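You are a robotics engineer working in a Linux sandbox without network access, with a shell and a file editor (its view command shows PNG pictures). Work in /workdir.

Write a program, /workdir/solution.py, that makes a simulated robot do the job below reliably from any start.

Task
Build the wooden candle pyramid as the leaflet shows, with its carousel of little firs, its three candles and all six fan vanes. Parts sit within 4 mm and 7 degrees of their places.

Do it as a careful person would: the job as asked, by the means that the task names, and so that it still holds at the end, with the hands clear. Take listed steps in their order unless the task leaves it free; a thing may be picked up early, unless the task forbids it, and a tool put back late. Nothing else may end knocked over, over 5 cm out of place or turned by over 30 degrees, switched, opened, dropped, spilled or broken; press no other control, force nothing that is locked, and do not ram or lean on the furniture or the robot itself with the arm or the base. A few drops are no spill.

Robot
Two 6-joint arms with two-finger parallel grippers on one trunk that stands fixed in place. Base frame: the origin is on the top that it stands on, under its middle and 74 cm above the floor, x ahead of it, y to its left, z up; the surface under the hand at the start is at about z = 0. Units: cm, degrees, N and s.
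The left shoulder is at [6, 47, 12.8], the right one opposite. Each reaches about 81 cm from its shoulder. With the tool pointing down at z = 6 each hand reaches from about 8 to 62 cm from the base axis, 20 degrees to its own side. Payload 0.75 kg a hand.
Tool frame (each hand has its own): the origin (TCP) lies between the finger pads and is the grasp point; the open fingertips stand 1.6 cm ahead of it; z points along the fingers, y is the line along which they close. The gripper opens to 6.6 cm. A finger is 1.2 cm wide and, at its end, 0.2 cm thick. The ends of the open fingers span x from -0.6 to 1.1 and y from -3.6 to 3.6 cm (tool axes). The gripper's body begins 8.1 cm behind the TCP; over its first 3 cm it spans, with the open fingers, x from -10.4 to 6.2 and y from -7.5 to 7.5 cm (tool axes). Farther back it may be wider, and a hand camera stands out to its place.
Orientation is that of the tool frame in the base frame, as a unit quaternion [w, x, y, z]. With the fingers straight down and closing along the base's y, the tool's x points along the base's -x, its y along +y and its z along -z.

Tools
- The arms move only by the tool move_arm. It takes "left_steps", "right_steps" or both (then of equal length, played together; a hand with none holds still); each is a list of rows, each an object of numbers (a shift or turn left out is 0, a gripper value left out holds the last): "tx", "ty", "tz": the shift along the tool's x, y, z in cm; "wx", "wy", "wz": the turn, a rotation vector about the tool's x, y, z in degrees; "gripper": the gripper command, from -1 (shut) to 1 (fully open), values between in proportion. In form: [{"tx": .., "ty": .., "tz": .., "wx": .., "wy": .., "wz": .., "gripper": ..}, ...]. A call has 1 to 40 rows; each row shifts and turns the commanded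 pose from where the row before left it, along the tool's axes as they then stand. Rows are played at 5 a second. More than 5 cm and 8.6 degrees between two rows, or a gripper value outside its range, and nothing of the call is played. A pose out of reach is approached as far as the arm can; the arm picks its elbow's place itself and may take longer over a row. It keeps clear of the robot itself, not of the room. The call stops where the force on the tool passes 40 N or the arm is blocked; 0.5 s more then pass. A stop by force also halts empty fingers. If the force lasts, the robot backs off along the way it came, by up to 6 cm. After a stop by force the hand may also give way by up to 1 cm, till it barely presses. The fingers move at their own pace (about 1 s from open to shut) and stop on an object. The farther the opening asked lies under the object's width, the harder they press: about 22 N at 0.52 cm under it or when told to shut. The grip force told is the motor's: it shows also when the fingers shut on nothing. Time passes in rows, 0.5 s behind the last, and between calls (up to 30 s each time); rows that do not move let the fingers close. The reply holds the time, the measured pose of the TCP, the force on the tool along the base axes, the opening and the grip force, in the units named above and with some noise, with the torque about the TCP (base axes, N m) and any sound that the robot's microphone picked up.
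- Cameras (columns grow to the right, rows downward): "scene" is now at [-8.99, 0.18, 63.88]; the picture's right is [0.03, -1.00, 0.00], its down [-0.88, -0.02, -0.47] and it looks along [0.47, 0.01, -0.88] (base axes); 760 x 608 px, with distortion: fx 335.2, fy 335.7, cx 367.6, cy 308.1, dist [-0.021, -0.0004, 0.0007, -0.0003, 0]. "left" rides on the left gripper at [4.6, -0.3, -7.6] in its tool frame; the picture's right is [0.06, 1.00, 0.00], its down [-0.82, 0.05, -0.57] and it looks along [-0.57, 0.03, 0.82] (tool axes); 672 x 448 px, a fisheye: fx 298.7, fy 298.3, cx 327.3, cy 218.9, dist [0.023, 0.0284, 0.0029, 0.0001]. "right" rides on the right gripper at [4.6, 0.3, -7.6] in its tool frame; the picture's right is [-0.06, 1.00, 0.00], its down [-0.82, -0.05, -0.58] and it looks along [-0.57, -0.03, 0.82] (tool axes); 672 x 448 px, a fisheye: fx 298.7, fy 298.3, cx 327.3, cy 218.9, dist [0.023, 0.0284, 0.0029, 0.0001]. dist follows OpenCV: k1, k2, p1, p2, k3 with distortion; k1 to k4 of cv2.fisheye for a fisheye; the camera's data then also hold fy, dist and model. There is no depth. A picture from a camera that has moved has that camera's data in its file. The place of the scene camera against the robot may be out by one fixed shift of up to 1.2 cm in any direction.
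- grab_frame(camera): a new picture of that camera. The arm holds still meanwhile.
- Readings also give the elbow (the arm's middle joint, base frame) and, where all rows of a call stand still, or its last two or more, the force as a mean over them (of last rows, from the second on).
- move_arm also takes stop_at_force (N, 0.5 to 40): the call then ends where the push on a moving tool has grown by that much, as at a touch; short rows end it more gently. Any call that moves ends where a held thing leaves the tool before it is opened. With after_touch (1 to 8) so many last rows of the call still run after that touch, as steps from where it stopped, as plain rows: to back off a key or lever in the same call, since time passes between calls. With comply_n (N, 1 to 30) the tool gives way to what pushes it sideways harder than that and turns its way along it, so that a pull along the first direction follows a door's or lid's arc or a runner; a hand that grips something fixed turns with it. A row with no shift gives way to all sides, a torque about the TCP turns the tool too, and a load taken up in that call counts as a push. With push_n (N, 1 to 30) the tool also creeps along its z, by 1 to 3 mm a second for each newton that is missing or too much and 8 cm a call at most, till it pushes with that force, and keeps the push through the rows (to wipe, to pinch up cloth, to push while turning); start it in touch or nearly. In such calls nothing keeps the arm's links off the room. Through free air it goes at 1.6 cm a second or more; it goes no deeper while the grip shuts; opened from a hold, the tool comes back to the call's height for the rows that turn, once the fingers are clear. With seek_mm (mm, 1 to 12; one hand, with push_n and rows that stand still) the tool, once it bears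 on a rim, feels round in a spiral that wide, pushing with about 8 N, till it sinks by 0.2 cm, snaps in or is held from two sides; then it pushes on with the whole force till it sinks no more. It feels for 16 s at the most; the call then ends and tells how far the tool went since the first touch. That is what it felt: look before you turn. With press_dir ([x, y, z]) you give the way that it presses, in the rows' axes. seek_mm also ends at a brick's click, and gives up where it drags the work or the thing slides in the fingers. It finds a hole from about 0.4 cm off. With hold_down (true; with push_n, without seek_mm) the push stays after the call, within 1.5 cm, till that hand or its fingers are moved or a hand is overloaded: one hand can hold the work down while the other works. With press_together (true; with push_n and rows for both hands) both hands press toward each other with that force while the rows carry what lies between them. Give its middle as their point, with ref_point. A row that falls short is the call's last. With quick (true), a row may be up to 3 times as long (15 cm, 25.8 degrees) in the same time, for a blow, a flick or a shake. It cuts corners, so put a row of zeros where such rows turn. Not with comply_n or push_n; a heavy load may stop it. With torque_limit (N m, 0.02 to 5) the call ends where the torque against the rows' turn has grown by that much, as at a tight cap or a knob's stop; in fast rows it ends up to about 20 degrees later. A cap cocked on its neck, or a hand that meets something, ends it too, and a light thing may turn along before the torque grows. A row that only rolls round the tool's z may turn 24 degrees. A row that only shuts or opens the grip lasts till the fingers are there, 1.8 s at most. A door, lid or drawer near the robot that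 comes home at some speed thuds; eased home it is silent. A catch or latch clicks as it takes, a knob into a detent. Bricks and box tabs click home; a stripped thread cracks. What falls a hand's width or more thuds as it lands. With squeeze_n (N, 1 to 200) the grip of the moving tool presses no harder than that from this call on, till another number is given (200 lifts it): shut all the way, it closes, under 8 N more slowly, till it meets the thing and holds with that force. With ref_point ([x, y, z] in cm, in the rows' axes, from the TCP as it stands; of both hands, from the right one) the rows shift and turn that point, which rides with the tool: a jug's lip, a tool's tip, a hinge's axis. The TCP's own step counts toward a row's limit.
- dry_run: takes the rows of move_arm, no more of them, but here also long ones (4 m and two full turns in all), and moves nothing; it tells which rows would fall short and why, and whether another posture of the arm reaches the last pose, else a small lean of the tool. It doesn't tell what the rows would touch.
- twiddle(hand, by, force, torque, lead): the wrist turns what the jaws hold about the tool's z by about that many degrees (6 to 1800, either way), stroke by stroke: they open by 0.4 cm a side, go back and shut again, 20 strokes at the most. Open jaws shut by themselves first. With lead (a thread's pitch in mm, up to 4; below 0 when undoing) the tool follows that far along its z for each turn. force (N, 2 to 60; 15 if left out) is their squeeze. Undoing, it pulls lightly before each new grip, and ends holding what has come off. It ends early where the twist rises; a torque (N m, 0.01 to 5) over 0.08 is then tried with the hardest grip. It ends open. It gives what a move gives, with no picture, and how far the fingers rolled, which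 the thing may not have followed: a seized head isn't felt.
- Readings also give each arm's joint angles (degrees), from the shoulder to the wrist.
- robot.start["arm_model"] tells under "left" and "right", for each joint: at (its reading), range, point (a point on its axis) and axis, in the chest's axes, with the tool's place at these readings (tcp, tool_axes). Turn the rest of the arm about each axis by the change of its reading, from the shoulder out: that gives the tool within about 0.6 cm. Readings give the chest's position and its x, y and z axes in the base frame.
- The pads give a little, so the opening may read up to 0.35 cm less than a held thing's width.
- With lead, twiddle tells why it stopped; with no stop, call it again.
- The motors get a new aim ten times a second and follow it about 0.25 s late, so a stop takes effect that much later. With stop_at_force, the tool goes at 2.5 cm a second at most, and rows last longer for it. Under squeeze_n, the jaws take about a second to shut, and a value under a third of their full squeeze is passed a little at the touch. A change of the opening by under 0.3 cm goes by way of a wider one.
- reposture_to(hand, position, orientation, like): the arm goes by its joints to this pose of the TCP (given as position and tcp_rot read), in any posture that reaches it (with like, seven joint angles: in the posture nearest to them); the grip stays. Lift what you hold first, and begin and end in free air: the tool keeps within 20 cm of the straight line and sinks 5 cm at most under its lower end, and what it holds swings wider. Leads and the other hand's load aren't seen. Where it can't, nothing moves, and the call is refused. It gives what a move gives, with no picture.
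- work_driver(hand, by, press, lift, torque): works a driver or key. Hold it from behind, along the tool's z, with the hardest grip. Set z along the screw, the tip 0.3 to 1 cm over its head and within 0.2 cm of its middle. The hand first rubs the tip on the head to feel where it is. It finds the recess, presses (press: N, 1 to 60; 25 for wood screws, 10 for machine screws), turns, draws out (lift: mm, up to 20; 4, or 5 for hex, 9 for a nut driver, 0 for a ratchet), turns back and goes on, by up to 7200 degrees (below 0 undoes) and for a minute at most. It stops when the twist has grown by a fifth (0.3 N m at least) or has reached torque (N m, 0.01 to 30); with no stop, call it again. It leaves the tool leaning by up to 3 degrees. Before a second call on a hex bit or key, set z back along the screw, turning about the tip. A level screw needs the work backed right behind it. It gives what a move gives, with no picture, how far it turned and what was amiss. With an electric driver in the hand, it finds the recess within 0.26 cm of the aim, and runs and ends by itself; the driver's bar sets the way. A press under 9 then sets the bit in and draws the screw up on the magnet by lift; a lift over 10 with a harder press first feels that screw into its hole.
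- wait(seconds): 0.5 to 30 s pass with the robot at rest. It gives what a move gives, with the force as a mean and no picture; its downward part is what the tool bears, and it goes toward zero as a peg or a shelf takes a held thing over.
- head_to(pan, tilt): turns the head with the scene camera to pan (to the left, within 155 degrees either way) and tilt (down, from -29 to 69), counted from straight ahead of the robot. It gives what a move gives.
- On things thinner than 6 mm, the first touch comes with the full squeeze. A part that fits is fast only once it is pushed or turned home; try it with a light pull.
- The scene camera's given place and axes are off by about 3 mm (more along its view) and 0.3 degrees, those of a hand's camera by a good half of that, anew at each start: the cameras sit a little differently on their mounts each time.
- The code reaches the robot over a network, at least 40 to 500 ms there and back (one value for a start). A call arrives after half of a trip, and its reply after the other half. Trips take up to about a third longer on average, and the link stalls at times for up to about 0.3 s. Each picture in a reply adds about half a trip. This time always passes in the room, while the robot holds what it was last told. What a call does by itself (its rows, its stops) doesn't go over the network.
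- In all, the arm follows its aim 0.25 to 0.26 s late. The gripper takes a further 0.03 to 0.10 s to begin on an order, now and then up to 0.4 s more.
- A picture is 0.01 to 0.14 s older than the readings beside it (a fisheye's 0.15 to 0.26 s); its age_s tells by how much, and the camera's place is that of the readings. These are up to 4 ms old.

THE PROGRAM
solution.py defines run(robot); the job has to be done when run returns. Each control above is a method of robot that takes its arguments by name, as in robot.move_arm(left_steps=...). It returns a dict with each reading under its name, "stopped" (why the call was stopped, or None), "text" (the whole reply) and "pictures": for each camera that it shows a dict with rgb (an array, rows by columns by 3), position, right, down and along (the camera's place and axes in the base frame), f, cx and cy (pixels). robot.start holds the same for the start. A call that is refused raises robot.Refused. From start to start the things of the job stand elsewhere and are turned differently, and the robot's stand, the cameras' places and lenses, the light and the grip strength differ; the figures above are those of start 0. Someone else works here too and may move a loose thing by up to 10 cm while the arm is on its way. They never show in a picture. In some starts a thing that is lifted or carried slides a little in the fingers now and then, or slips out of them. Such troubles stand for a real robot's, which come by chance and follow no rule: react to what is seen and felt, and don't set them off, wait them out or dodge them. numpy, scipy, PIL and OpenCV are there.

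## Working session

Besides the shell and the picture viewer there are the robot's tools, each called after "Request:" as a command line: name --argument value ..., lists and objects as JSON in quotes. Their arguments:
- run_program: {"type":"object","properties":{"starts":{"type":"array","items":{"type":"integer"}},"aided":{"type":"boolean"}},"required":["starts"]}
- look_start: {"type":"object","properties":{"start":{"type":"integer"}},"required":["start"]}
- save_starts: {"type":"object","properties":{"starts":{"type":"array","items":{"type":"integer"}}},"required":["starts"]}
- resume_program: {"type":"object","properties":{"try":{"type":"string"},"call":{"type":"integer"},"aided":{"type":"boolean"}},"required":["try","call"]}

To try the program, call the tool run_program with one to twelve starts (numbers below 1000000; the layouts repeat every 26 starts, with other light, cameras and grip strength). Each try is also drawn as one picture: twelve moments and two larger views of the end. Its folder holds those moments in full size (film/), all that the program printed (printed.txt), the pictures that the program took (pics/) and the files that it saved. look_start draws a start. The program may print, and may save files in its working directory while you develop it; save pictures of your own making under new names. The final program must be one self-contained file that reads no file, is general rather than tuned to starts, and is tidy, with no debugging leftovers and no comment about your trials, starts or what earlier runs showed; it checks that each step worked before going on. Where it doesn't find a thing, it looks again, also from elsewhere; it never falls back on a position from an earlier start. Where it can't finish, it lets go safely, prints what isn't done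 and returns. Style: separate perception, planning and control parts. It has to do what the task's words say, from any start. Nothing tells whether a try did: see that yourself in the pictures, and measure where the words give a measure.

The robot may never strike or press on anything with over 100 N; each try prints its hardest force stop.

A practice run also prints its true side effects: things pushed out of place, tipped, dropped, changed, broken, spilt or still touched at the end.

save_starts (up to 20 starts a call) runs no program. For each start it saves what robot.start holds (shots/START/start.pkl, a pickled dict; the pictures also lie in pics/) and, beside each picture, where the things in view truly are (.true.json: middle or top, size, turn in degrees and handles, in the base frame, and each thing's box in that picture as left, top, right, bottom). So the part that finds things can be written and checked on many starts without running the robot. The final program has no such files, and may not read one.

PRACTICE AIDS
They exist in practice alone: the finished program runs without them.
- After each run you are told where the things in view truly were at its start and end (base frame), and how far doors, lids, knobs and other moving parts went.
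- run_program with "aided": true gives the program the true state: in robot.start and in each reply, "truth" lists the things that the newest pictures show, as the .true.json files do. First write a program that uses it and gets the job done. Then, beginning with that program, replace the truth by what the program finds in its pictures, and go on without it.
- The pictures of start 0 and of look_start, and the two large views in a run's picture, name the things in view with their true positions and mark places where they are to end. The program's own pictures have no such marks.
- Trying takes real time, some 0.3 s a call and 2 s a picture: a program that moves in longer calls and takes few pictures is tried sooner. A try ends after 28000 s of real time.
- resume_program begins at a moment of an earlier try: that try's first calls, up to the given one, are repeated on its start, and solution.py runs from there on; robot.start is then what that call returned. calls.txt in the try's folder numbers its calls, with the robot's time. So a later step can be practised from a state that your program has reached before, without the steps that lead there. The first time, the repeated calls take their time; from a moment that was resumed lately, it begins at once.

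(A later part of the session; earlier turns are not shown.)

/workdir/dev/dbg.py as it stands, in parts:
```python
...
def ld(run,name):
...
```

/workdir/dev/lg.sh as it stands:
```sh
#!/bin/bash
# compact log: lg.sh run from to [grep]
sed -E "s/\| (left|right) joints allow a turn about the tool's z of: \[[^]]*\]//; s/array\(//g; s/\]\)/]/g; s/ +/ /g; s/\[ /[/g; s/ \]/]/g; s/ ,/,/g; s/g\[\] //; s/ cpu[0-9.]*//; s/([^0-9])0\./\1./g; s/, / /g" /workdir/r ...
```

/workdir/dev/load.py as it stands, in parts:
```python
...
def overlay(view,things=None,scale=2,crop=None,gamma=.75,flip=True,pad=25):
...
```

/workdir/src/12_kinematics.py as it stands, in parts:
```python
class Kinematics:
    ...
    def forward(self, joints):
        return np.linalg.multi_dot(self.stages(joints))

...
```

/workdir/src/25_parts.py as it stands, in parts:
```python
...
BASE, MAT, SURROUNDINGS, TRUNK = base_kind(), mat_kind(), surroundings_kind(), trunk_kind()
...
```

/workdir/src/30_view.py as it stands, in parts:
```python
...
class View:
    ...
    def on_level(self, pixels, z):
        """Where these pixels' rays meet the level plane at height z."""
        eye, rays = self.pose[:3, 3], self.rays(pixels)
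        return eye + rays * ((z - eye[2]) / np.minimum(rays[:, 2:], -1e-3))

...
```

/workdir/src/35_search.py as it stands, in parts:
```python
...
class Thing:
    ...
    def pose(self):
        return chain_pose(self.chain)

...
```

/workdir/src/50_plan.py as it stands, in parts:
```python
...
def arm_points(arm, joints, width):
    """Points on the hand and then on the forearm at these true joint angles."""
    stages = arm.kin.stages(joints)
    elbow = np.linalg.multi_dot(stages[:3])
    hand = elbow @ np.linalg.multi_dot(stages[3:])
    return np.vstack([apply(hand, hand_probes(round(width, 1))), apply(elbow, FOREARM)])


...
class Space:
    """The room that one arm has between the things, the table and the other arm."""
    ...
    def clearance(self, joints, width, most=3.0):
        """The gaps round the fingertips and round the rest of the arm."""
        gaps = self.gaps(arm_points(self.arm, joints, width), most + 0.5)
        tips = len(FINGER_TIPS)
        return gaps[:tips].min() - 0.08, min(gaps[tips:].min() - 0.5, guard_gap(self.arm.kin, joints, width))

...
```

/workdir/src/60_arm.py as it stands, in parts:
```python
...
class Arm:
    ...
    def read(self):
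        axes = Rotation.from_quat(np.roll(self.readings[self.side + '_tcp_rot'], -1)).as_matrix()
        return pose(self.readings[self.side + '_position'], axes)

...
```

```bash
cd /workdir/dev; ls ../runs/021_start302/pics | tail -5; ls ../runs/021_start302/film ../runs/021_start302/dbg; ./lg.sh 021_start302 0 9999 'vane' | grep -vE "measure|FITTED|=====" | cut -c1-330 | head -30;  ./lg.sh 021_start302 529 533 | cut -c1-400; cat dbg.py
```

```text
579_left.png
580_right.json
580_right.png
583_left.json
583_left.png
../runs/021_start302/dbg:
0029_review.pkl
0031_confirm.pkl
0036_measure.pkl
0040_measure.pkl
0047_measure.pkl
0051_measure.pkl
0054_confirm.pkl
0059_measure.pkl
0064_measure.pkl
0071_measure.pkl
0075_measure.pkl
0077_confirm.pkl
0082_measure.pkl
0086_measure.pkl
0089_measure.pkl
0093_measure.pkl
0096_measure.pkl
0100_measure.pkl
0103_confirm.pkl
0108_measure.pkl
0112_measure.pkl
0115_measure.pkl
0119_measure.pkl
0123_measure.pkl
0126_confirm.pkl
0129_confirm.pkl
0134_measure.pkl
0139_measure.pkl
0145_measure.pkl
0149_measure.pkl
0152_confirm.pkl
0157_measure.pkl
0161_measure.pkl
0168_measure.pkl
0172_measure.pkl
0174_confirm.pkl
0179_measure.pkl
0183_measure.pkl
0190_measure.pkl
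0194_measure.pkl
0197_confirm.pkl
0203_measure.pkl
0207_measure.pkl
0210_measure.pkl
0215_measure.pkl
0219_measure.pkl
0222_confirm.pkl
0227_measure.pkl
0231_measure.pkl
0237_measure.pkl
0240_measure.pkl
0246_measure.pkl
0249_measure.pkl
0254_measure.pkl
0257_measure.pkl
0260_measure.pkl
0264_measure.pkl
0270_measure.pkl
0277_review.pkl
0279_measure.pkl
0283_confirm.pkl
0286_confirm.pkl
0286_review.pkl
0288_confirm.pkl
0293_measure.pkl
0297_measure.pkl
0300_measure.pkl
0306_measure.pkl
0309_measure.pkl
0315_measure.pkl
0319_measure.pkl
0321_confirm.pkl
0327_measure.pkl
0332_measure.pkl
0335_measure.pkl
0341_measure.pkl
0345_measure.pkl
0347_confirm.pkl
0353_measure.pkl
0357_measure.pkl
0360_measure.pkl
0364_measure.pkl
0368_measure.pkl
0371_confirm.pkl
0376_measure.pkl
0380_measure.pkl
0387_measure.pkl
0391_measure.pkl
0393_confirm.pkl
0398_measure.pkl
0402_measure.pkl
0405_measure.pkl
0409_measure.pkl
0413_measure.pkl
0415_confirm.pkl
0421_measure.pkl
0426_measure.pkl
0430_measure.pkl
0436_measure.pkl
0440_measure.pkl
0442_confirm.pkl
0447_measure.pkl
0451_measure.pkl
0454_measure.pkl
0458_measure.pkl
0462_measure.pkl
0465_confirm.pkl
0470_measure.pkl
0474_measure.pkl
0477_measure.pkl
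0482_measure.pkl
0486_measure.pkl
0488_confirm.pkl
0493_measure.pkl
0498_measure.pkl
0503_measure.pkl
0507_measure.pkl
0509_confirm.pkl
0515_measure.pkl
0519_measure.pkl
0525_measure.pkl
0529_measure.pkl
0532_confirm.pkl
calib.pkl
ck0029.pkl
ck0051.pkl
ck0075.pkl
ck0100.pkl
ck0123.pkl
ck0149.pkl
ck0172.pkl
ck0194.pkl
ck0219.pkl
ck0277.pkl
ck0286.pkl
ck0319.pkl
ck0345.pkl
ck0368.pkl
ck0391.pkl
ck0413.pkl
ck0440.pkl
ck0462.pkl
ck0486.pkl
ck0507.pkl
ck0529.pkl

../runs/021_start302/film:
00_0s.png
01_49s.png
02_87s.png
03_130s.png
04_199s.png
05_311s.png
06_442s.png
07_614s.png
08_815s.png
09_965s.png
10_1134s.png
11_1268s.png
[4 10s] discover ['mat@[37.93 5.61 .01] tilt.0 yaw1' 'surroundings@[37.93 5.61 .01] tilt.0 yaw1' 'base@[33.43 5.65 .] tilt.0 yaw61' 'vane rack@[37.27 29.75 .] tilt.0 yaw0' 'vane@[24.06 30.55 1.25] tilt3.4 yaw91' 'vane@[29.34 30.59 1.25] tilt3.4 yaw90' 'vane@[39.91 30.68 1.27] tilt3.6 yaw90' 'candle rack@[36.19 22.45 .] tilt.0 ya
[26 94s] FORGET vane@[14.66 18.58 .2] tilt32.3 yaw75
[26 94s] FORGET vane@[47.03 39.64 .2] tilt32.3 yaw58
[26 94s] FORGET vane@[60.69 38.41 .2] tilt32.2 yaw-131
[29 97s] discover ['fir@[18.98 5.78 -.] tilt.1 yaw-0' 'fir@[16.29 11.67 .] tilt.1 yaw-0' 'fir@[30.36 17.93 .12] tilt36.1 yaw-168' 'vane@[15.56 18.69 .2] tilt32.3 yaw74' 'vane@[48.13 39.42 .2] tilt32.3 yaw57' 'vane@[61.82 38.07 .2] tilt32.2 yaw-132' 'disc@[15.91 -17.89 -.] tilt.2 yaw57']
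[413 1006s] plan vane@[48.13 39.42 .2] tilt32.3 yaw57 left w.45 cost 1.54 to [35.59 6.55 17.12] q [[4. 24. 110. -48. 34. -19.] [-53. 42. 38. . 100. -83.]]
[415 1014s] confirm True vane@[48.15 39.29 .2] tilt33.0 yaw57 moved .13
[415 1014s] plan vane@[48.15 39.29 .2] tilt33.0 yaw57 left w.45 cost 1.12 to [32.48 4.77 17.1] q [[4. 24. 110. -50. 34. -17.] [-59. 41. 40. . 99. 92.]]
[421 1022s] delivery vane@[48.11 39.25 1.61] tilt32.9 yaw57 left w.48 cost .80 to [32.48 4.77 17.1] q [[-58. 41. 40. -. 99. 91.]]
[440 1055s] plan vane@[15.56 18.69 .2] tilt32.3 yaw74 left w.45 cost 1.87 to [33.75 7.28 17.21] q [[-92. 5. 136. 55. 35. 145.] [-56. 36. 48. 4. 96. -145.]]
[442 1064s] confirm True vane@[15.72 18.63 .19] tilt32.4 yaw75 moved .14
[442 1064s] plan vane@[15.72 18.63 .19] tilt32.4 yaw75 left w.45 cost 1.55 to [32.18 6.42 17.1] q [[-92. 5. 136. 55. 35. 145.] [-59. 36. 49. 4. 95. 152.]]
[447 1071s] delivery vane@[15.81 18.85 1.69] tilt32.9 yaw75 left w.48 cost 2.11 to [32.18 6.42 17.1] q [[-59. 36. 49. 3. 96. 152.]]
[462 1098s] plan vane@[30.28 30.51 1.24] tilt3.4 yaw90 left w.45 cost 1.86 to [35.53 6.34 17.21] q [[-31. 9. 120. -3. 49. -119.] [-55. 40. 42. 3. 96. -83.]]
[465 1112s] confirm True vane@[30.26 30.57 1.24] tilt3.4 yaw90 moved .06
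[465 1112s] plan vane@[30.26 30.57 1.24] tilt3.4 yaw90 left w.45 cost 1.05 to [35.53 6.34 17.21] q [[-31. 8. 120. -3. 49. -119.] [-55. 40. 42. 3. 96. -83.]]
[470 1119s] delivery vane@[30.13 30.67 4.08] tilt2.5 yaw90 left w.44 cost .90 to [35.53 6.34 17.21] q [[-54. 41. 41. 2. 97. -84.]]
[486 1148s] plan vane@[24.98 30.57 1.24] tilt3.4 yaw90 left w.45 cost 1.51 to [33.76 7.43 17.1] q [[-39. 1. 129. -2. 48. -127.] [-55. 33. 53. 2. 91. -144.]]
[488 1154s] confirm True vane@[24.8 30.7 1.24] tilt3.3 yaw89 moved .17
[488 1154s] plan vane@[24.8 30.7 1.24] tilt3.3 yaw89 left w.45 cost 1.24 to [33.7 3.85 17.18] q [[-39. . 129. -2. 48. -127.] [-58. 44. 36. 2. 98. 33.]]
[493 1162s] delivery vane@[24.71 30.74 4.01] tilt3.5 yaw89 left w.48 cost .86 to [33.7 3.85 17.18] q [[-59. 43. 38. 2. 96. 32.]]
[507 1192s] plan vane@[40.65 30.58 1.26] tilt3.6 yaw89 left w.45 cost 1.58 to [34.05 7.29 17.13] q [[-23. 23. 100. -4. 55. -110.] [-56. 36. 49. 3. 94. -144.]]
[509 1202s] confirm True vane@[40.62 30.56 1.24] tilt3.8 yaw89 moved .08
[509 1202s] plan vane@[40.62 30.56 1.24] tilt3.8 yaw89 left w.45 cost 1.10 to [34.05 7.29 17.13] q [[-23. 23. 100. -4. 54. -110.] [-56. 36. 49. 3. 94. -144.]]
[515 1211s] delivery vane@[40.41 30.68 3.91] tilt3.2 yaw89 left w.44 cost .66 to [34.05 7.29 17.13] q [[-55. 36. 48. 2. 95. -144.]]
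[529 1235s] plan vane@[61.82 38.07 .2] tilt32.2 yaw-132 left w.45 cost 4.30 to [35.7 4.51 17.22] q [[-11. 67. 26. 1. 90. 121.] [-58. 36. 50. 7. 82. -27.]]
[532 1247s] confirm True vane@[1.31 -6.84 .33] tilt90.0 yaw52 moved 65.52
[532 1247s] SETBACK the vane cannot be taken as it lies | l n3 F[7.1 -2.0 13.4] w3.53 gf3.5 
[529 1235s] measure ['vane@[34.25 7.16 17.07] tilt6.6 yaw89 .66'] trims [[.03 -.21 -.03 -.03 -.15 -.18] [.09 .04 -.19 .21 -.19 -.08]] TRUE [39.3 8.6 18.6] tilt3 yaw29.0 z[16.9 20.3] est[34.22 12.16 18.28]
[529 1235s] FITTED vane [-.06 -.05 .01 -1.63 2.8 -.] TRUE [39.3 8.6 18.6] tilt3 yaw29.0 z[16.9 20.3] est[34.22 12.16 18.28]
[529 1235s] ===== vane 6 0
[529 1235s] plan vane@[61.82 38.07 .2] tilt32.2 yaw-132 left w.45 cost 4.30 to [35.7 4.51 17.22] q [[-11. 67. 26. 1. 90. 121.] [-58. 36. 50. 7. 82. -27.]]
[531 1247s] mv l n3 F[7.1 -2.0 13.4] w3.53 gf3.5 at [63.02 36.29 8.7]
[531 1247s] miss [-.69 .39 -1.54] dq [-.16 1.1 .86 1.21 1.19 .05]
[532 1247s] measure ['vane@[61.96 36.69 .2] tilt31.6 yaw-131 .12'] trims [[.08 -.1 .08 .19 .15 .01]] TRUE [39.3 8.6 18.6] tilt3 yaw29.0 z[16.9 20.3] est[59.23 32.37 .79]
[532 1247s] measure ['vane@[1.31 -6.84 .33] tilt90.0 yaw52 .42'] trims [[.01 -.01 .03 -.03 .11 .09]] TRUE [33.4 -1.3 18.6] tilt4 yaw-91.0 z[16.8 20.4] est[5.51 -3.98 1.17]
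[532 1247s] confirm True vane@[1.31 -6.84 .33] tilt90.0 yaw52 moved 65.52
[532 1247s] plan None
[532 1247s] SETBACK the vane cannot be taken as it lies | l n3 F[7.1 -2.0 13.4] w3.53 gf3.5 
[533 1254s] SETBACK stopped in row 3 (left hand): the force on the tool passed its limit at 40 N (the readings are from after the stop); the commanded pose is now the measured one | l n21 F[-200.8 35.0 -33.2] w3.42 gf.1 stopped in row 3 (left hand): the force on the tool passed its limit at 40 N (the readings are from after the stop); the commanded pose is now the measured one stops so far: 1 the 
from load import *
import os
RESUME=''
_cwd=os.getcwd(); os.chdir('/tmp'); 
import load
load.RESUME=''
exec(open('/workdir/dev/tail.py').read(),load.__dict__); os.chdir(_cwd)
def ld(run,name):
    f=sorted(glob.glob(f'/workdir/runs/{run}/dbg/{name}*'))[0]
    o=load._U(open(f,'rb')).load()
    def fix(x):
        if isinstance(x,View): x.smooth=cv2.GaussianBlur(x.rgb.astype(np.float32),(0,0),0.6)
        elif isinstance(x,(list,tuple)):
            for y in x: fix(y)
    fix(o)
    if run[:3]=='009' and isinstance(o,tuple) and isinstance(o[0],Eyes):
        for t in o[0].world.things:
            if is_held(t): t.link.info=np.linalg.inv(covariance(IN_HAND,PADS,t.link.pose))
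            elif t.socket: t.link.info=Thing(t.kind,t.pose,t.socket.spread,t.host,t.socket).link.info; t.link.mean=t.link.mean@t.socket.droop
    return o
def show(run,ns,size=440,pad=40,cols=4,out='/tmp/a.png',dots=True):
    ims=[]
    for n in ns:
        r=run
        if ':' in str(n): r,n=n.split(':'); r=run[:9]+r
        if glob.glob(f'/workdir/runs/{r}/dbg/%04d_confirm*'%int(n)):
            E,v,t=ld(r,'%04d_confirm'%int(n)); print(n,E.confirm(v,t)); vs,ts=[v],[t]
        else: E,vs,ts,a=ld(r,'%04d_measure'%int(n)); print(n,np.round(E.measure(vs,ts,*a),2))
        for v in vs:
            im=np.ascontiguousarray(overlay(v,[t for t in v.things if getattr(t,'kind',None) not in (MAT,TRUNK)] if dots else [E.world.things[0]],size,ts[0] if pad else None,pad=pad)); ims.append((n,im))
    rows=[[]]
    for n,im in ims:
        im=im.copy(); cv2.putText(im,str(n),(4,16),0,.5,(255,255,0),1)
        if sum(i.shape[1] for i in rows[-1])+im.shape[1]>cols*size: rows.append([])
        rows[-1].append(im)
    W=max(sum(i.shape[1] for i in r) for r in rows); pad_=lambda i,h,w:np.pad(i,((0,h-i.shape[0]),(0,w-i.shape[1]),(0,0)))
    rows=[np.hstack([pad_(i,max(j.shape[0] for j in r),i.shape[1]) for i in r]) for r in rows]
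    cv2.imwrite(out,np.vstack([pad_(r,r.shape[0],W) for r in rows])[...,::-1])
if __name__=='__main__':
    kw=dict(a.split('=') for a in sys.argv[2:] if '=' in a)
    show(sys.argv[1],[a for a in sys.argv[2:] if '=' not in a],**{k:int(v) for k,v in kw.items()})
```

```bash
cd /workdir/runs/021_start302; ls pics | grep scene | head -20; python3 - <<'E'
import cv2,glob,numpy as np
f=sorted(glob.glob('pics/*scene.png'))
a=cv2.imread(f[1])[100:330,150:450]; a=cv2.resize(a,None,fx=2.5,fy=2.5,interpolation=cv2.INTER_CUBIC)
b=cv2.imread('film/11_1268s.png'); print(b.shape); b=cv2.resize(b[60:290,170:470],None,fx=2.5,fy=2.5,interpolation=cv2.INTER_CUBIC)
c=cv2.imread('pics/583_left.png'); c=np.pad(c,((0,0),(0,1500-672),(0,0)))
cv2.imwrite('/tmp/a.png',np.vstack([np.hstack([a,b]),c]))
E
```

```text
000_scene.json
000_scene.png
005_scene.json
005_scene.png
041_scene.json
041_scene.png
320_scene.json
320_scene.png
329_scene.json
329_scene.png
(400, 640, 3)
```

View /tmp/a.png

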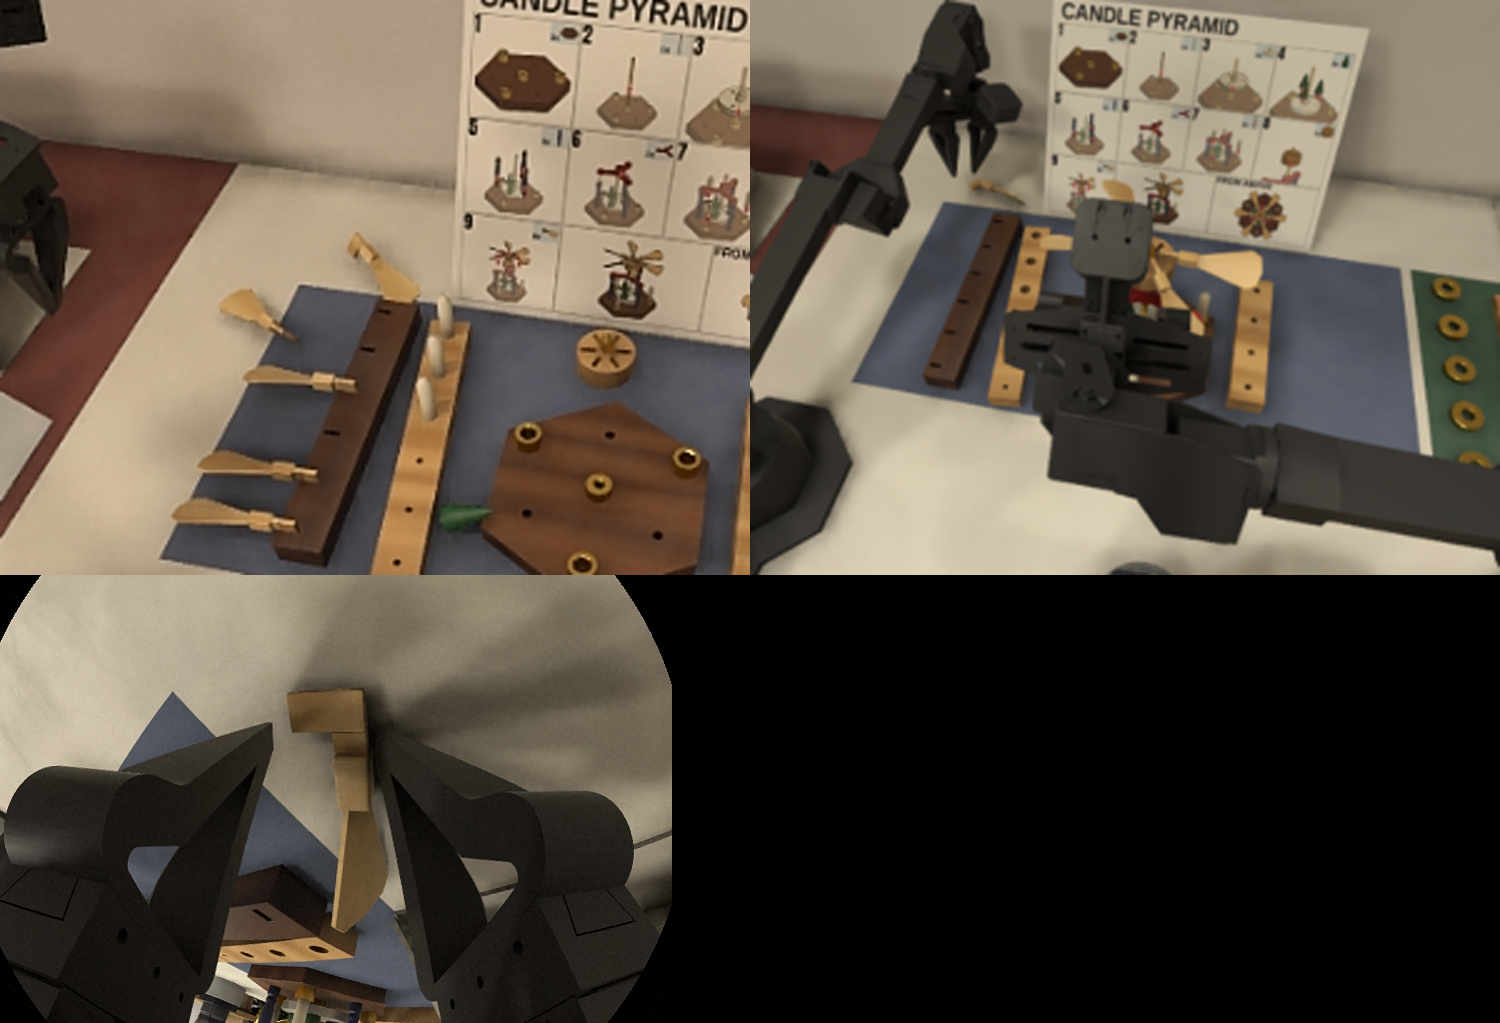

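```bash
cd /workdir/dev; cat > e.py <<'E'
from dbg import *
import pickle
np.set_printoptions(precision=1,suppress=True,linewidth=200)
o=ld('021_start302','0029_review'); print([type(x) for x in o])
E,v=o[0],o[1]
im=v.rgb.copy()
print(v.on_level([[150+236/2.5,100+163/2.5],[150+455/2.5,100+193/2.5],[150+452/2.5,100+300/2.5]],0))
E,v,t=ld('021_start302','0532_confirm')
a=E.arms[0]
print(a.pose, a.joints, a.kin.bias)
sp=Space(E.world,E.arms,a)
print(sp.clearance(a.joints,a.width))
P=arm_points(a,a.joints,a.width); print(P.min(0),P.max(0), P[P[:,0].argmax()])
M=pickle.load(open('/workdir/runs/021_start302/moves.pkl','rb')); print(type(M),len(M)); 
for m in M[-10:-4]: print(str(m)[:600])
E
python3 e.py; grep -n "moves" tail.py
```

```text
[<class 'load.Eyes'>, <class 'load.View'>]
[[74.9 57.2  0. ]
 [74.4 29.3  0. ]
 [56.9 25.1  0. ]]
[[ 0.7  0.7  0.  63. ]
 [ 0.7 -0.7 -0.  36.3]
 [-0.   0.  -1.   8.7]
 [ 0.   0.   0.   1. ]] [-10.5  67.4  14.7  -0.4  97.7 120.9] [-0.5  0.1 -0.1  0.9 -2.6 -4.5]
(np.float64(3.42), np.float64(2.8517340684202868))
[31.1 26.4  7.1] [70.3 45.3 31.7] [70.3 33.3 16.8]
<class 'list'> 311
{'n': 514, 'side': 'left', 'aim': array([ -22.7,   20.8,   95.9,   -3.5,   63. , -107.2]), 'read': array([ -22.6,   21.5,   96.6,   -3.7,   62.9, -106.8]), 'aims': array([[ -22.7,   22.9,   97.8,   -3.8,   59. , -106.7],
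       [ -22.7,   22.4,   97.4,   -3.7,   60. , -106.9],
       [ -22.7,   21.8,   96.9,   -3.6,   61. , -107. ],
       [ -22.7,   21.3,   96.4,   -3.6,   62. , -107.2],
       [ -22.7,   20.8,   95.9,   -3.5,   63. , -107.2]])}
{'n': 516, 'side': 'left', 'aim': array([ -54.8,   37.7,   39.8,    1.2,  103.9, -139.6]), 'read': array([ -55.1,   39.4,   38.4,    2.4,  104.6, -139.2]), 'aims': array([[ -22.7,   19.5,   94.1,   -3.4,   66.6, -107.4],
       [ -22.7,   17.8,   91.7,   -3.3,   70.8, -107.6],
       [ -22.7,   17.2,   90.9,   -3.3,   72.2, -107.7],
       [ -22.7,   16.5,   88.9,   -3.2,   75. , -107.8],
       [ -22.7,   15.5,   86.4,   -3.2,   78.3, -108. ],
       [ -22.7,   15.2,   85.6,   -3.2,   79.5, -108. ],
       [ -25.1,   18.2,   81. ,   -2.8,   82.1, -110.1],
       [ -29.4,   22.2,   71.8,   -2.
{'n': 517, 'side': 'right', 'aim': array([ 92.9,  49.1,  37.1, -59.8,  91.4,  88. ]), 'read': array([ 92.6,  48.5,  37.7, -60.2,  91.1,  87.7]), 'aims': array([[ 88.5,  15.7,  88.1, -63.6,  56.8,  86.8],
       [ 89.4,  22.7,  77.5, -62.4,  64. ,  87.1],
       [ 90.3,  29.6,  67. , -61.7,  71.2,  87.3],
       [ 91.2,  36.5,  56.3, -61. ,  78.4,  87.6],
       [ 92.1,  43.5,  45.7, -60.3,  85.6,  87.8],
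       [ 92.7,  47.7,  39.3, -59.9,  89.9,  88. ],
       [ 92.9,  49.1,  37.1, -59.8,  91.4,  88. ],
       [ 92.9,  49.1,  37.1, -59.8,  91.4,  88. ],
       [ 92.9,  49.1,  37.1, -59.8,  91
{'n': 520, 'side': 'left', 'aim': array([ -54.8,   39.1,   39.4,    1.4,  104.6, -139.6]), 'read': array([ -55.2,   39.6,   39.1,    1.4,  104.7, -139.5]), 'aims': array([[ -55.7,   40.8,   37.4,    2.7,  106. , -137.8],
       [ -55.7,   40.8,   37.4,    2.7,  106. , -137.8],
       [ -55. ,   39.3,   38.8,    1.9,  105.1, -139. ],
       [ -54.8,   39.1,   39.4,    1.4,  104.6, -139.6]])}
{'n': 521, 'side': 'left', 'aim': array([ -54.8,   39.1,   39.4,    1.4,  104.6, -139.6]), 'read': array([ -55. ,   39.6,   38.9,    1.5,  104.8, -139.3]), 'aims': array([[ -55.7,   40.8,   37.4,    2.9,  106. , -137.8],
       [ -55.7,   40.8,   37.4,    2.9,  106. , -137.8],
       [ -55. ,   39.3,   38.8,    1.9,  105.1, -139. ],
       [ -54.8,   39.1,   39.4,    1.4,  104.6, -139.6]])}
{'n': 522, 'side': 'left', 'aim': array([ -54.7,   38.5,   43. ,    1.6,  101.6, -139.4]), 'read': array([ -54.9,   39. ,   42.4,    1.6,  101.8, -139.1]), 'aims': array([[ -54.8,   38.9,   40.1,    1.3,  104. , -139.6],
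       [ -54.8,   38.8,   40.9,    1.4,  103.4, -139.6],
       [ -54.7,   38.6,   41.6,    1.5,  102.8, -139.5],
       [ -54.7,   38.5,   42.3,    1.6,  102.2, -139.5],
       [ -54.7,   38.5,   43. ,    1.6,  101.6, -139.4]])}
6:_LOG = open('log.txt', 'w'); _S = dict(n=0, t=0, k=0, truth=None, B=None, moves=[])
62:    _S['moves'].append(dict(n=_S['n'], side=s.side, aim=s.kin.solve(aims[-1]), read=s.kin.solve(s.read), aims=np.array([s.kin.solve(a) for a in aims])))
98:    _pk.dump(_S['moves'], open('moves.pkl', 'wb')); print('calls', _S['n'], 't', _S['t'])
```

```bash
cd /workdir/dev; cat > e.py <<'E'
from dbg import *
import pickle
np.set_printoptions(precision=1,suppress=True,linewidth=200)
E,v,t=ld('021_start302','0532_confirm')
a=E.arms[0]
sp=Space(E.world,E.arms,a)
M=pickle.load(open('/workdir/runs/021_start302/moves.pkl','rb'))
for m in M[-2:]:
    print(m['n'],m['read'])
    for q in m['aims'][-20:]:
        P=arm_points(a,q+a.kin.bias,3.5)
        print(q, a.kin.forward(q+a.kin.bias)[:3,3], np.array(sp.clearance(q+a.kin.bias,3.5)), P[P[:,0].argmax()])
E
python3 e.py; cat ../src/12_kinematics.py; grep -E "^\[53[34]" ../runs/021_start302/log.txt | cut -c1-1200
```

```text
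527 [ -55.1   40.1   34.     2.1  108.6 -138.6]
[ -55.2   39.3   41.9    1.8  102.  -139.2] [34.3  7.2 21.1] [0.  2.8] [41.6  9.3 29.5]
[ -55.2   39.8   39.1    1.8  104.3 -139. ] [34.3  7.1 22.1] [0.8 3. ] [41.6  9.2 30.5]
[ -55.3   40.5   36.     1.9  106.7 -138.8] [34.2  7.1 23.1] [1.6 3. ] [41.5  9.2 31.5]
[ -55.3   41.4   32.6    2.   109.3 -138.6] [34.2  7.1 24.1] [2.2 3. ] [41.5  9.1 32.5]
531 [-10.   74.8   0.   -1.3 107.7 125.3]
[-25.9  63.2   0.3   1.1 125.7  33. ] [52.7 24.4 20.1] [3.4 3. ] [62.5 16.2 31.5]
[-24.5  63.9   0.3   1.  125.7  41.6] [53.3 25.6 19.5] [3.4 3. ] [62.3 16.3 30.7]
[-23.   64.6   0.3   0.9 125.7  50.2] [53.9 26.7 18.8] [3.4 3. ] [63.  26.3 28.4]
[-21.5  65.3   0.3   0.8 125.7  58.8] [54.5 27.9 18.2] [3.4 3. ] [63.7 26.5 27.6]
[-20.   66.    0.3   0.7 125.7  67.5] [55.  29.1 17.6] [3.4 3. ] [64.2 26.7 26.8]
[-18.6  66.7   0.3   0.5 125.7  76.1] [55.5 30.3 16.9] [3.4 2.6] [64.6 32.1 26.4]
[-17.1  67.4   0.3   0.4 125.7  84.7] [55.9 31.6 16.3] [3.4 2.3] [65.4 32.4 25.5]
[-15.6  68.1   0.3   0.3 125.7  93.3] [56.3 32.8 15.6] [3.4 2.3] [66.1 32.7 24.6]
[-14.1  68.8   0.3   0.2 125.7 102. ] [56.7 34.1 15. ] [3.4 2.5] [66.6 33.  23.7]
[-12.7  69.5   0.3   0.  125.7 110.6] [57.  35.3 14.4] [3.4 3. ] [66.9 33.4 22.9]
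[-11.2  70.2   0.3  -0.1 125.7 119.2] [57.3 36.6 13.7] [3.4 3. ] [67.1 33.7 22.2]
[-10.3  70.6   0.3  -0.2 125.7 124.4] [57.5 37.4 13.3] [3.4 3. ] [67.1 34.  21.7]
[-10.   70.7   0.3  -0.2 125.7 126.1] [57.5 37.6 13.2] [3.4 3. ] [67.1 34.  21.6]
[-10.   72.    0.3  -0.2 121.7 126. ] [58.9 37.4 11.7] [3.4 3. ] [68.1 33.9 20.5]
[ -9.9  73.5   3.5  -0.3 113.3 125.6] [61.  37.   8.4] [3.4 3. ] [69.6 33.7 17.9]
[ -9.9  74.2   5.1  -0.3 108.2 125.4] [62.3 36.8  6.7] [2.9 3. ] [70.5 33.6 16.6]
[ -9.9  74.5   5.5  -0.3 106.5 125.3] [62.7 36.7  6.2] [2.5 3. ] [70.8 33.5 16.2]
[ -9.9  74.5   5.5  -0.3 106.5 125.3] [62.7 36.7  6.2] [2.5 3. ] [70.8 33.5 16.2]
[ -9.9  74.5   5.5  -0.3 106.5 125.3] [62.7 36.7  6.2] [2.5 3. ] [70.8 33.5 16.2]
[ -9.9  74.5   5.5  -0.3 106.5 125.3] [62.7 36.7  6.2] [2.5 3. ] [70.8 33.5 16.2]


class Kinematics:
    """The joints of one arm, with the offsets by which their readings are out.

    Joint angles here are: azimuth, upper arm from upright, elbow bend, forearm roll,
    wrist bend, hand roll. "Read" poses are what the motors tell; "true" poses are
    where the hand really is.
    """

    AXES = (Z, Y, Y, Z, Y, Z)
    OFFSET_SPREAD = (1.5, 0.3, 0.5, 3.0, 3.0, 3.0)
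    LOWEST = np.array([-170, -60, 12, -110, 14, -168])
    HIGHEST = np.array([170, 76, 152, 110, 121, 168])

    def __init__(self, model, chest):
        points = np.array(model['point'], float)
        self.shoulder = np.asarray(chest, float) + points[1]
        self.upper = np.linalg.norm(points[3] - points[1])
        self.fore = np.linalg.norm(points[5] - points[3])
        self.hand = np.linalg.norm(model['tcp'] - points[5])
        self.offsets = [Link(np.eye(4), np.r_[[0.005] * 3, 0.01 + spread * axis])
                        for axis, spread in zip(self.AXES, self.OFFSET_SPREAD)]
        self.foot = Link(np.eye(4), (0.3, 0.3, 0.3, 0.01, 0.01, 0.01))
        self.bias = np.zeros(6)

    def adopt_offsets(self):
        """Take over the fitted offsets for the conversions between read and true."""
        self.bias = np.array([rotvec(link.pose[:3, :3]) @ axis
                              for link, axis in zip(self.offsets, self.AXES)])
        for link, axis, angle in zip(self.offsets, self.AXES, self.bias):
            link.pose = turn(axis * angle)

    def stages(self, joints):
        places = (self.shoulder, 0 * Z, self.upper * Z, self.fore * Z, 0 * Z, self.hand * Z)
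        return [pose(place, rot(axis * angle))
                for place, axis, angle in zip(places, self.AXES, joints)]

    def forward(self, joints):
        return np.linalg.multi_dot(self.stages(joints))

    def chain(self, joints):
        """Links from the room to the true hand at these joint readings."""
        return [self.foot] + [link for stage, offset in zip(self.stages(joints), self.offsets)
                              for link in (Link(stage), offset)]

    def solve(self, hands):
        """The joint angles for one or many hand poses; out of reach, the elbow is straight."""
        wrist = hands[..., :3, 3] - self.hand * hands[..., :3, 2] - self.shoulder
        span = np.linalg.norm(wrist, axis=-1)
        azimuth, lean = np.arctan2(wrist[..., 1], wrist[..., 0]), np.arccos(wrist[..., 2] / span)
        first, second = (np.arccos(np.clip((a * a + span ** 2 - b * b) / (2 * a * span), -1, 1))
                         for a, b in ((self.upper, self.fore), (self.fore, self.upper)))
        across = np.stack([-np.sin(azimuth), np.cos(azimuth), 0 * azimuth], -1)
        slope = (lean + second)[..., None]
        along = np.sin(slope) * np.cross(across, Z) + np.cos(slope) * Z
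        rest = np.stack([np.cross(across, along), across, along], -2) @ hands[..., :3, :3]
        return np.stack([azimuth, lean - first, first + second,
                         np.arctan2(rest[..., 1, 2], rest[..., 0, 2]),
                         np.arccos(np.clip(rest[..., 2, 2], -1, 1)),
                         np.arctan2(rest[..., 2, 1], -rest[..., 2, 0])], -1) / RAD

    def slack(self, joints):
        """By how many degrees these true joint angles stay inside the limits."""
        return np.minimum(joints - self.bias - self.LOWEST, self.HIGHEST - joints + self.bias).min(-1)

    def limited(self, joints):
        return np.clip(joints, self.LOWEST + self.bias + 2, self.HIGHEST + self.bias - 2)

    def strain(self, hands):
        """A cost for awkward hand poses, infinite for those out of reach."""
        joints = self.solve(hands)
        slack = self.slack(joints)
        cost = (np.clip(1 - slack / 22, 0, 1) ** 2 + 0.3 * (joints[..., 3] / 90) ** 2
                + 0.2 * (joints[..., 5] / 170) ** 2)
        return np.where(slack > 0, cost, np.inf)
[533 1254s] SETBACK stopped in row 3 (left hand): the force on the tool passed its limit at 40 N (the readings are from after the stop); the commanded pose is now the measured one | l n21  g[] F[-200.8, 35.0, -33.2] w3.42 gf0.1 stopped in row 3 (left hand): the force on the tool passed its limit at 40 N (the readings are from after the stop); the commanded pose is now the measured one | left joints allow a turn about the tool's z of: [50.0, -290.0] stops so far: 1, the hardest at 40 N stopped in row 3 (left hand): the force on the tool passed its limit at 40 N (the readings are from after the stop); the commanded pose is now the measured one
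[534 1257s] SETBACK stopped in row 1 (left hand): the arm was blocked; the commanded pose is now the measured one | l n21  g[] F[-197.3, 34.5, -33.1] w3.42 gf0.1 stopped in row 1 (left hand): the arm was blocked; the commanded pose is now the measured one | left joints allow a turn about the tool's z of: [50.0, -290.0] stops so far: 2, the hardest at 40 N stopped in row 1 (left hand): the arm was blocked; the commanded pose is now the measured one
```

```bash
cd /workdir/dev; cat ../runs/021_start302/pics/583_left.json; echo; cat load.py; cat > e.py <<'E'
from dbg import *
np.set_printoptions(precision=1,suppress=True,linewidth=200)
E,v,t=ld('021_start302','0532_confirm')
a=E.arms[0]
print(a.read, a.readings['left_joint angles'], a.readings['left_elbow'], a.kin.foot.pose[:3,3]*10, a.kin.upper,a.kin.fore,a.kin.hand)
im=overlay(v,[t for t in v.things if getattr(t,'kind',None) not in (TRUNK,)],900,None)
cv2.imwrite('/tmp/a.png',im[...,::-1])
import pickle
st=pickle.load(open(glob.glob('/workdir/shots/*/start.pkl')[0],'rb')); print(st['arm_model']['left'])
E
python3 e.py
```

```text
{"position": [66.18, 40.09, 15.23], "right": [0.7375, -0.6739, -0.0441], "down": [-0.5095, -0.5979, 0.6187], "along": [-0.4434, -0.4339, -0.7843], "f": 298.7, "cx": 327.3, "cy": 218.9, "fy": 298.3, "dist": [0.023, 0.0284, 0.0029, 0.0001], "model": "fisheye", "age_s": 0.239}
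import glob, sys, pickle, json, time
sys.path.insert(0,'/workdir/dev')
for _f in sorted(glob.glob('/workdir/src/*.py')):
    exec(compile(open(_f).read(),_f,'exec'),globals())
from util import montage, camRp, quat2R
np.set_printoptions(precision=2,suppress=True,linewidth=170)
def campose(p):
    R,t=camRp(p); return pose(t,R)
def overlay(view,things=None,scale=2,crop=None,gamma=.75,flip=True,pad=25):
    im=(255*(view.rgb/255.)**gamma).astype(np.uint8)
    O=[Outline(view,t) for t in (things or view.things) if len(view.things[t][0].rows)]
    x0=y0=0
    if crop:
        px=np.vstack([o.pixels for o in O]+[np.zeros((0,2))]) if crop is True else Outline(view,crop).pixels
        if len(px):
            x0,y0=np.maximum(px.min(0)-pad,0).astype(int); x1,y1=(px.max(0)+pad).astype(int); im=im[y0:y1,x0:x1]
    if scale>20: scale=min(scale/im.shape[1],.75*scale/im.shape[0])
    im=cv2.resize(im,None,fx=scale,fy=scale,interpolation=cv2.INTER_CUBIC)
    for o in O:
        for p,c in zip(o.pixels,o.crease):
            u=((p-(x0,y0)+.5)*scale-.5)*16
            cv2.circle(im,(int(u[0]),int(u[1])),int(16*min(1.3,.35*scale)),(0,255,255) if c else (255,0,255),-1,cv2.LINE_AA,4)
    return im[::-1,::-1] if flip and view.fisheye else im
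[[ 0.7  0.7 -0.  62.7]
 [ 0.7 -0.7 -0.  36.5]
 [-0.  -0.  -1.   8.8]
 [ 0.   0.   0.   1. ]] [10.0, 64.4, 0.0, 9.5, 1.4, 108.4, -125.4] [35.2, 41.91, 20.41] [-5.   1.3 -0. ] 30.589481852427642 29.996829832500637 19.974068188528847
{'at': [38.73, 0.49, 0.0, 81.92, 0.09, 98.72, 38.59], 'range': [[-175.0, 175.0], [-104.0, 70.0], [0.0, 0.0], [2.0, 178.0], [-175.0, 175.0], [-105.0, 126.0], [-175.0, 175.0]], 'point': [[6.0, 47.0, -4.8], [6.0, 47.0, 0.0], [6.0, 47.0, 0.0], [10.85, 43.11, 29.95], [26.31, 30.71, 32.59], [34.04, 24.51, 33.91], [33.87, 24.62, 23.44]], 'axis': [[0.0, 0.0, -1.0], [0.6257, 0.7801, 0.0], [0.0, 0.0, 0.0], [0.6257, 0.7801, 0.0], [-0.7733, 0.6202, -0.132], [0.6258, 0.78, -0.0016], [0.0164, -0.0112, 0.9998]], 'slides': [False, False, False, False, False, False, False], 'tcp': [33.72, 24.73, 13.94], 'tool_axes': [[-0.9999, 0.0018, 0.0156], [0.002, 0.9999, 0.0111], [-0.0156, 0.0112, -0.9998]]}
```

View /tmp/a.png

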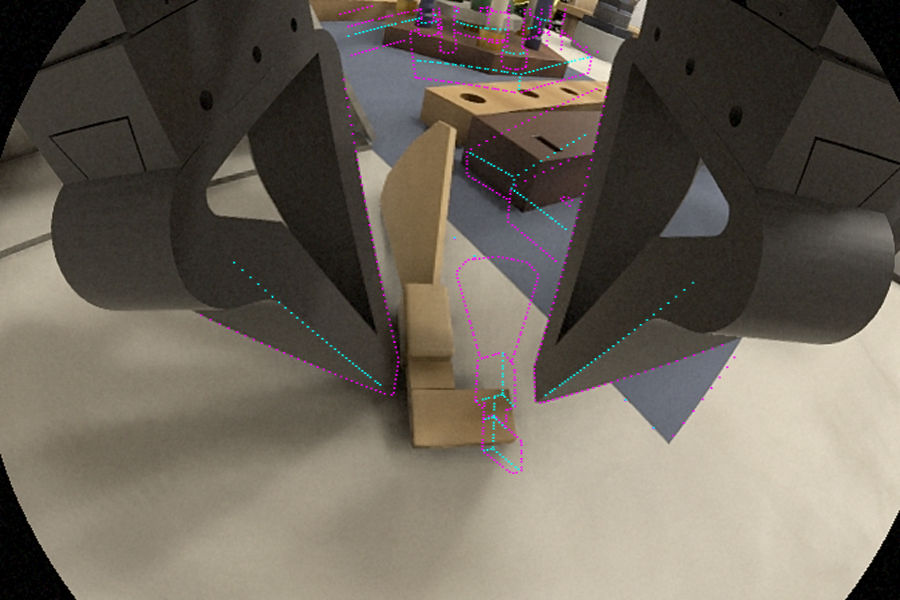

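```bash
cd /workdir/dev; cat > t70.py <<'E'
import pickle,glob,re,numpy as np,sys
R=[];low=[]
for d in sorted(glob.glob('/workdir/runs/01[4-9]*')+glob.glob('/workdir/runs/02*')):
    if len(sys.argv)>1 and d[14:17] not in sys.argv[1:]: continue
    try: M=pickle.load(open(d+'/moves.pkl','rb')); L=open(d+'/log.txt').read()
    except Exception: continue
    F={int(m[1]):np.array(eval(m[2])) for m in re.finditer(r'\[(\d+) [^\]]*\] mv .*? F(\[[^\]]*\])',L)}
    for m in M:
        if m['n'] in F: R.append((m['read'][2],np.linalg.norm(F[m['n']])))
    e=min((m['aims'][:,2].min(),m['n']) for m in M if m['n']>30 and 'aims' in m) if len(M)>30 else None
    f=min((m['read'][2],m['n']) for m in M)
    if e and e[0]<24: low.append('%s:%.0f@%d/%.0f@%d'%(d[14:].replace('_start','_'),*e,*f))
R=np.array(R)
for a,b in zip([0,8,12,16,20,24,28,32,40,50],[8,12,16,20,24,28,32,40,50,70]):
    s=R[(R[:,0]>=a)&(R[:,0]<b),1]
    if len(s): print(a,b,len(s),np.round(np.percentile(s,[50,90,100]),1))
print(' '.join(low))
E
python3 t70.py; for r in 021_start328 019_start302; do ./lg.sh $r 0 9999 'plan vane@\[(5[89]|6)' | cut -c1-250; done; grep -n "foot\|\.shoulder" ../src/*.py tail.py mock.py | cut -c1-170
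```

```text
[456 913s] plan vane@[61.97 38.15 .2] tilt32.2 yaw-132 left w.45 cost 4.11 to [34.41 4.13 17.2] q [[-14. 61. 38. 10. 79. 116.] [-56. 43. 37. -1. 97. 34.]]
[459 924s] plan vane@[61.94 38.02 .19] tilt32.4 yaw-131 left w.45 cost 3.52 to [34.41 4.13 17.2] q [[-14. 61. 38. 10. 80. 115.] [-56. 43. 37. -1. 97. 34.]]
[484 1070s] plan vane@[61.89 38.23 .2] tilt33.6 yaw-132 left w.45 cost 4.55 to [34.39 7.61 17.15] q [[-14. 62. 37. 11. 80. 115.] [-53. 40. 42. -2. 101. -145.]]
[486 1077s] plan vane@[61.96 38.19 .19] tilt32.4 yaw-132 left w.45 cost 3.85 to [34.39 7.61 17.15] q [[-14. 61. 38. 10. 79. 117.] [-53. 40. 42. -2. 101. -145.]]
../src/12_kinematics.py:18:        self.shoulder = np.asarray(chest, float) + points[1]
../src/12_kinematics.py:24:        self.foot = Link(np.eye(4), (0.3, 0.3, 0.3, 0.01, 0.01, 0.01))
../src/12_kinematics.py:35:        places = (self.shoulder, 0 * Z, self.upper * Z, self.fore * Z, 0 * Z, self.hand * Z)
../src/12_kinematics.py:44:        return [self.foot] + [link for stage, offset in zip(self.stages(joints), self.offsets)
../src/12_kinematics.py:49:        wrist = hands[..., :3, 3] - self.hand * hands[..., :3, 2] - self.shoulder
../src/25_parts.py:13:    """One sort of thing. Its origin is at the foot of its axis, and z is up when it is fitted.
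../src/40_world.py:263:            links += arm.kin.offsets + [arm.kin.foot, arm.mount]
../src/50_plan.py:35:    """How far the hand, as the robot reads it, is from being stopped short of its arm's foot."""
../src/50_plan.py:37:    beside = np.linalg.norm((points - kin.shoulder)[:, :2], axis=1) - 11.1
../src/50_plan.py:126:        return unit((self.kin.shoulder - hand[:3, 3]) * (1, 1, 0))
../src/50_plan.py:509:        outward = heading(target - arm.kin.shoulder)
../src/60_arm.py:55:        hand = inverse(self.kin.foot.pose) @ self.kin.forward(joints) @ inverse(self.trim.pose)
../src/60_arm.py:60:        reach = np.linalg.norm((self.kin.forward(joints)[:3, 3] - self.kin.shoulder)[:2])
../src/70_steps.py:42:        return pose(place, rot(heading(place - arm.kin.shoulder) * Z) @ rot(180 * Y))
tail.py:60:    return 'TRUE %s tilt%s yaw%s z%s est%s' % (x['centre'], x['tilt'], x['yaw'], x['foot_top_z'], t.middle)Traceback (most recent call last):
  File "/workdir/dev/t70.py", line 15, in <module>
    s=R[(R[:,0]>=a)&(R[:,0]<b),1]
         ~^^^^^
IndexError: too many indices for array: array is 1-dimensional, but 2 were indexed
```

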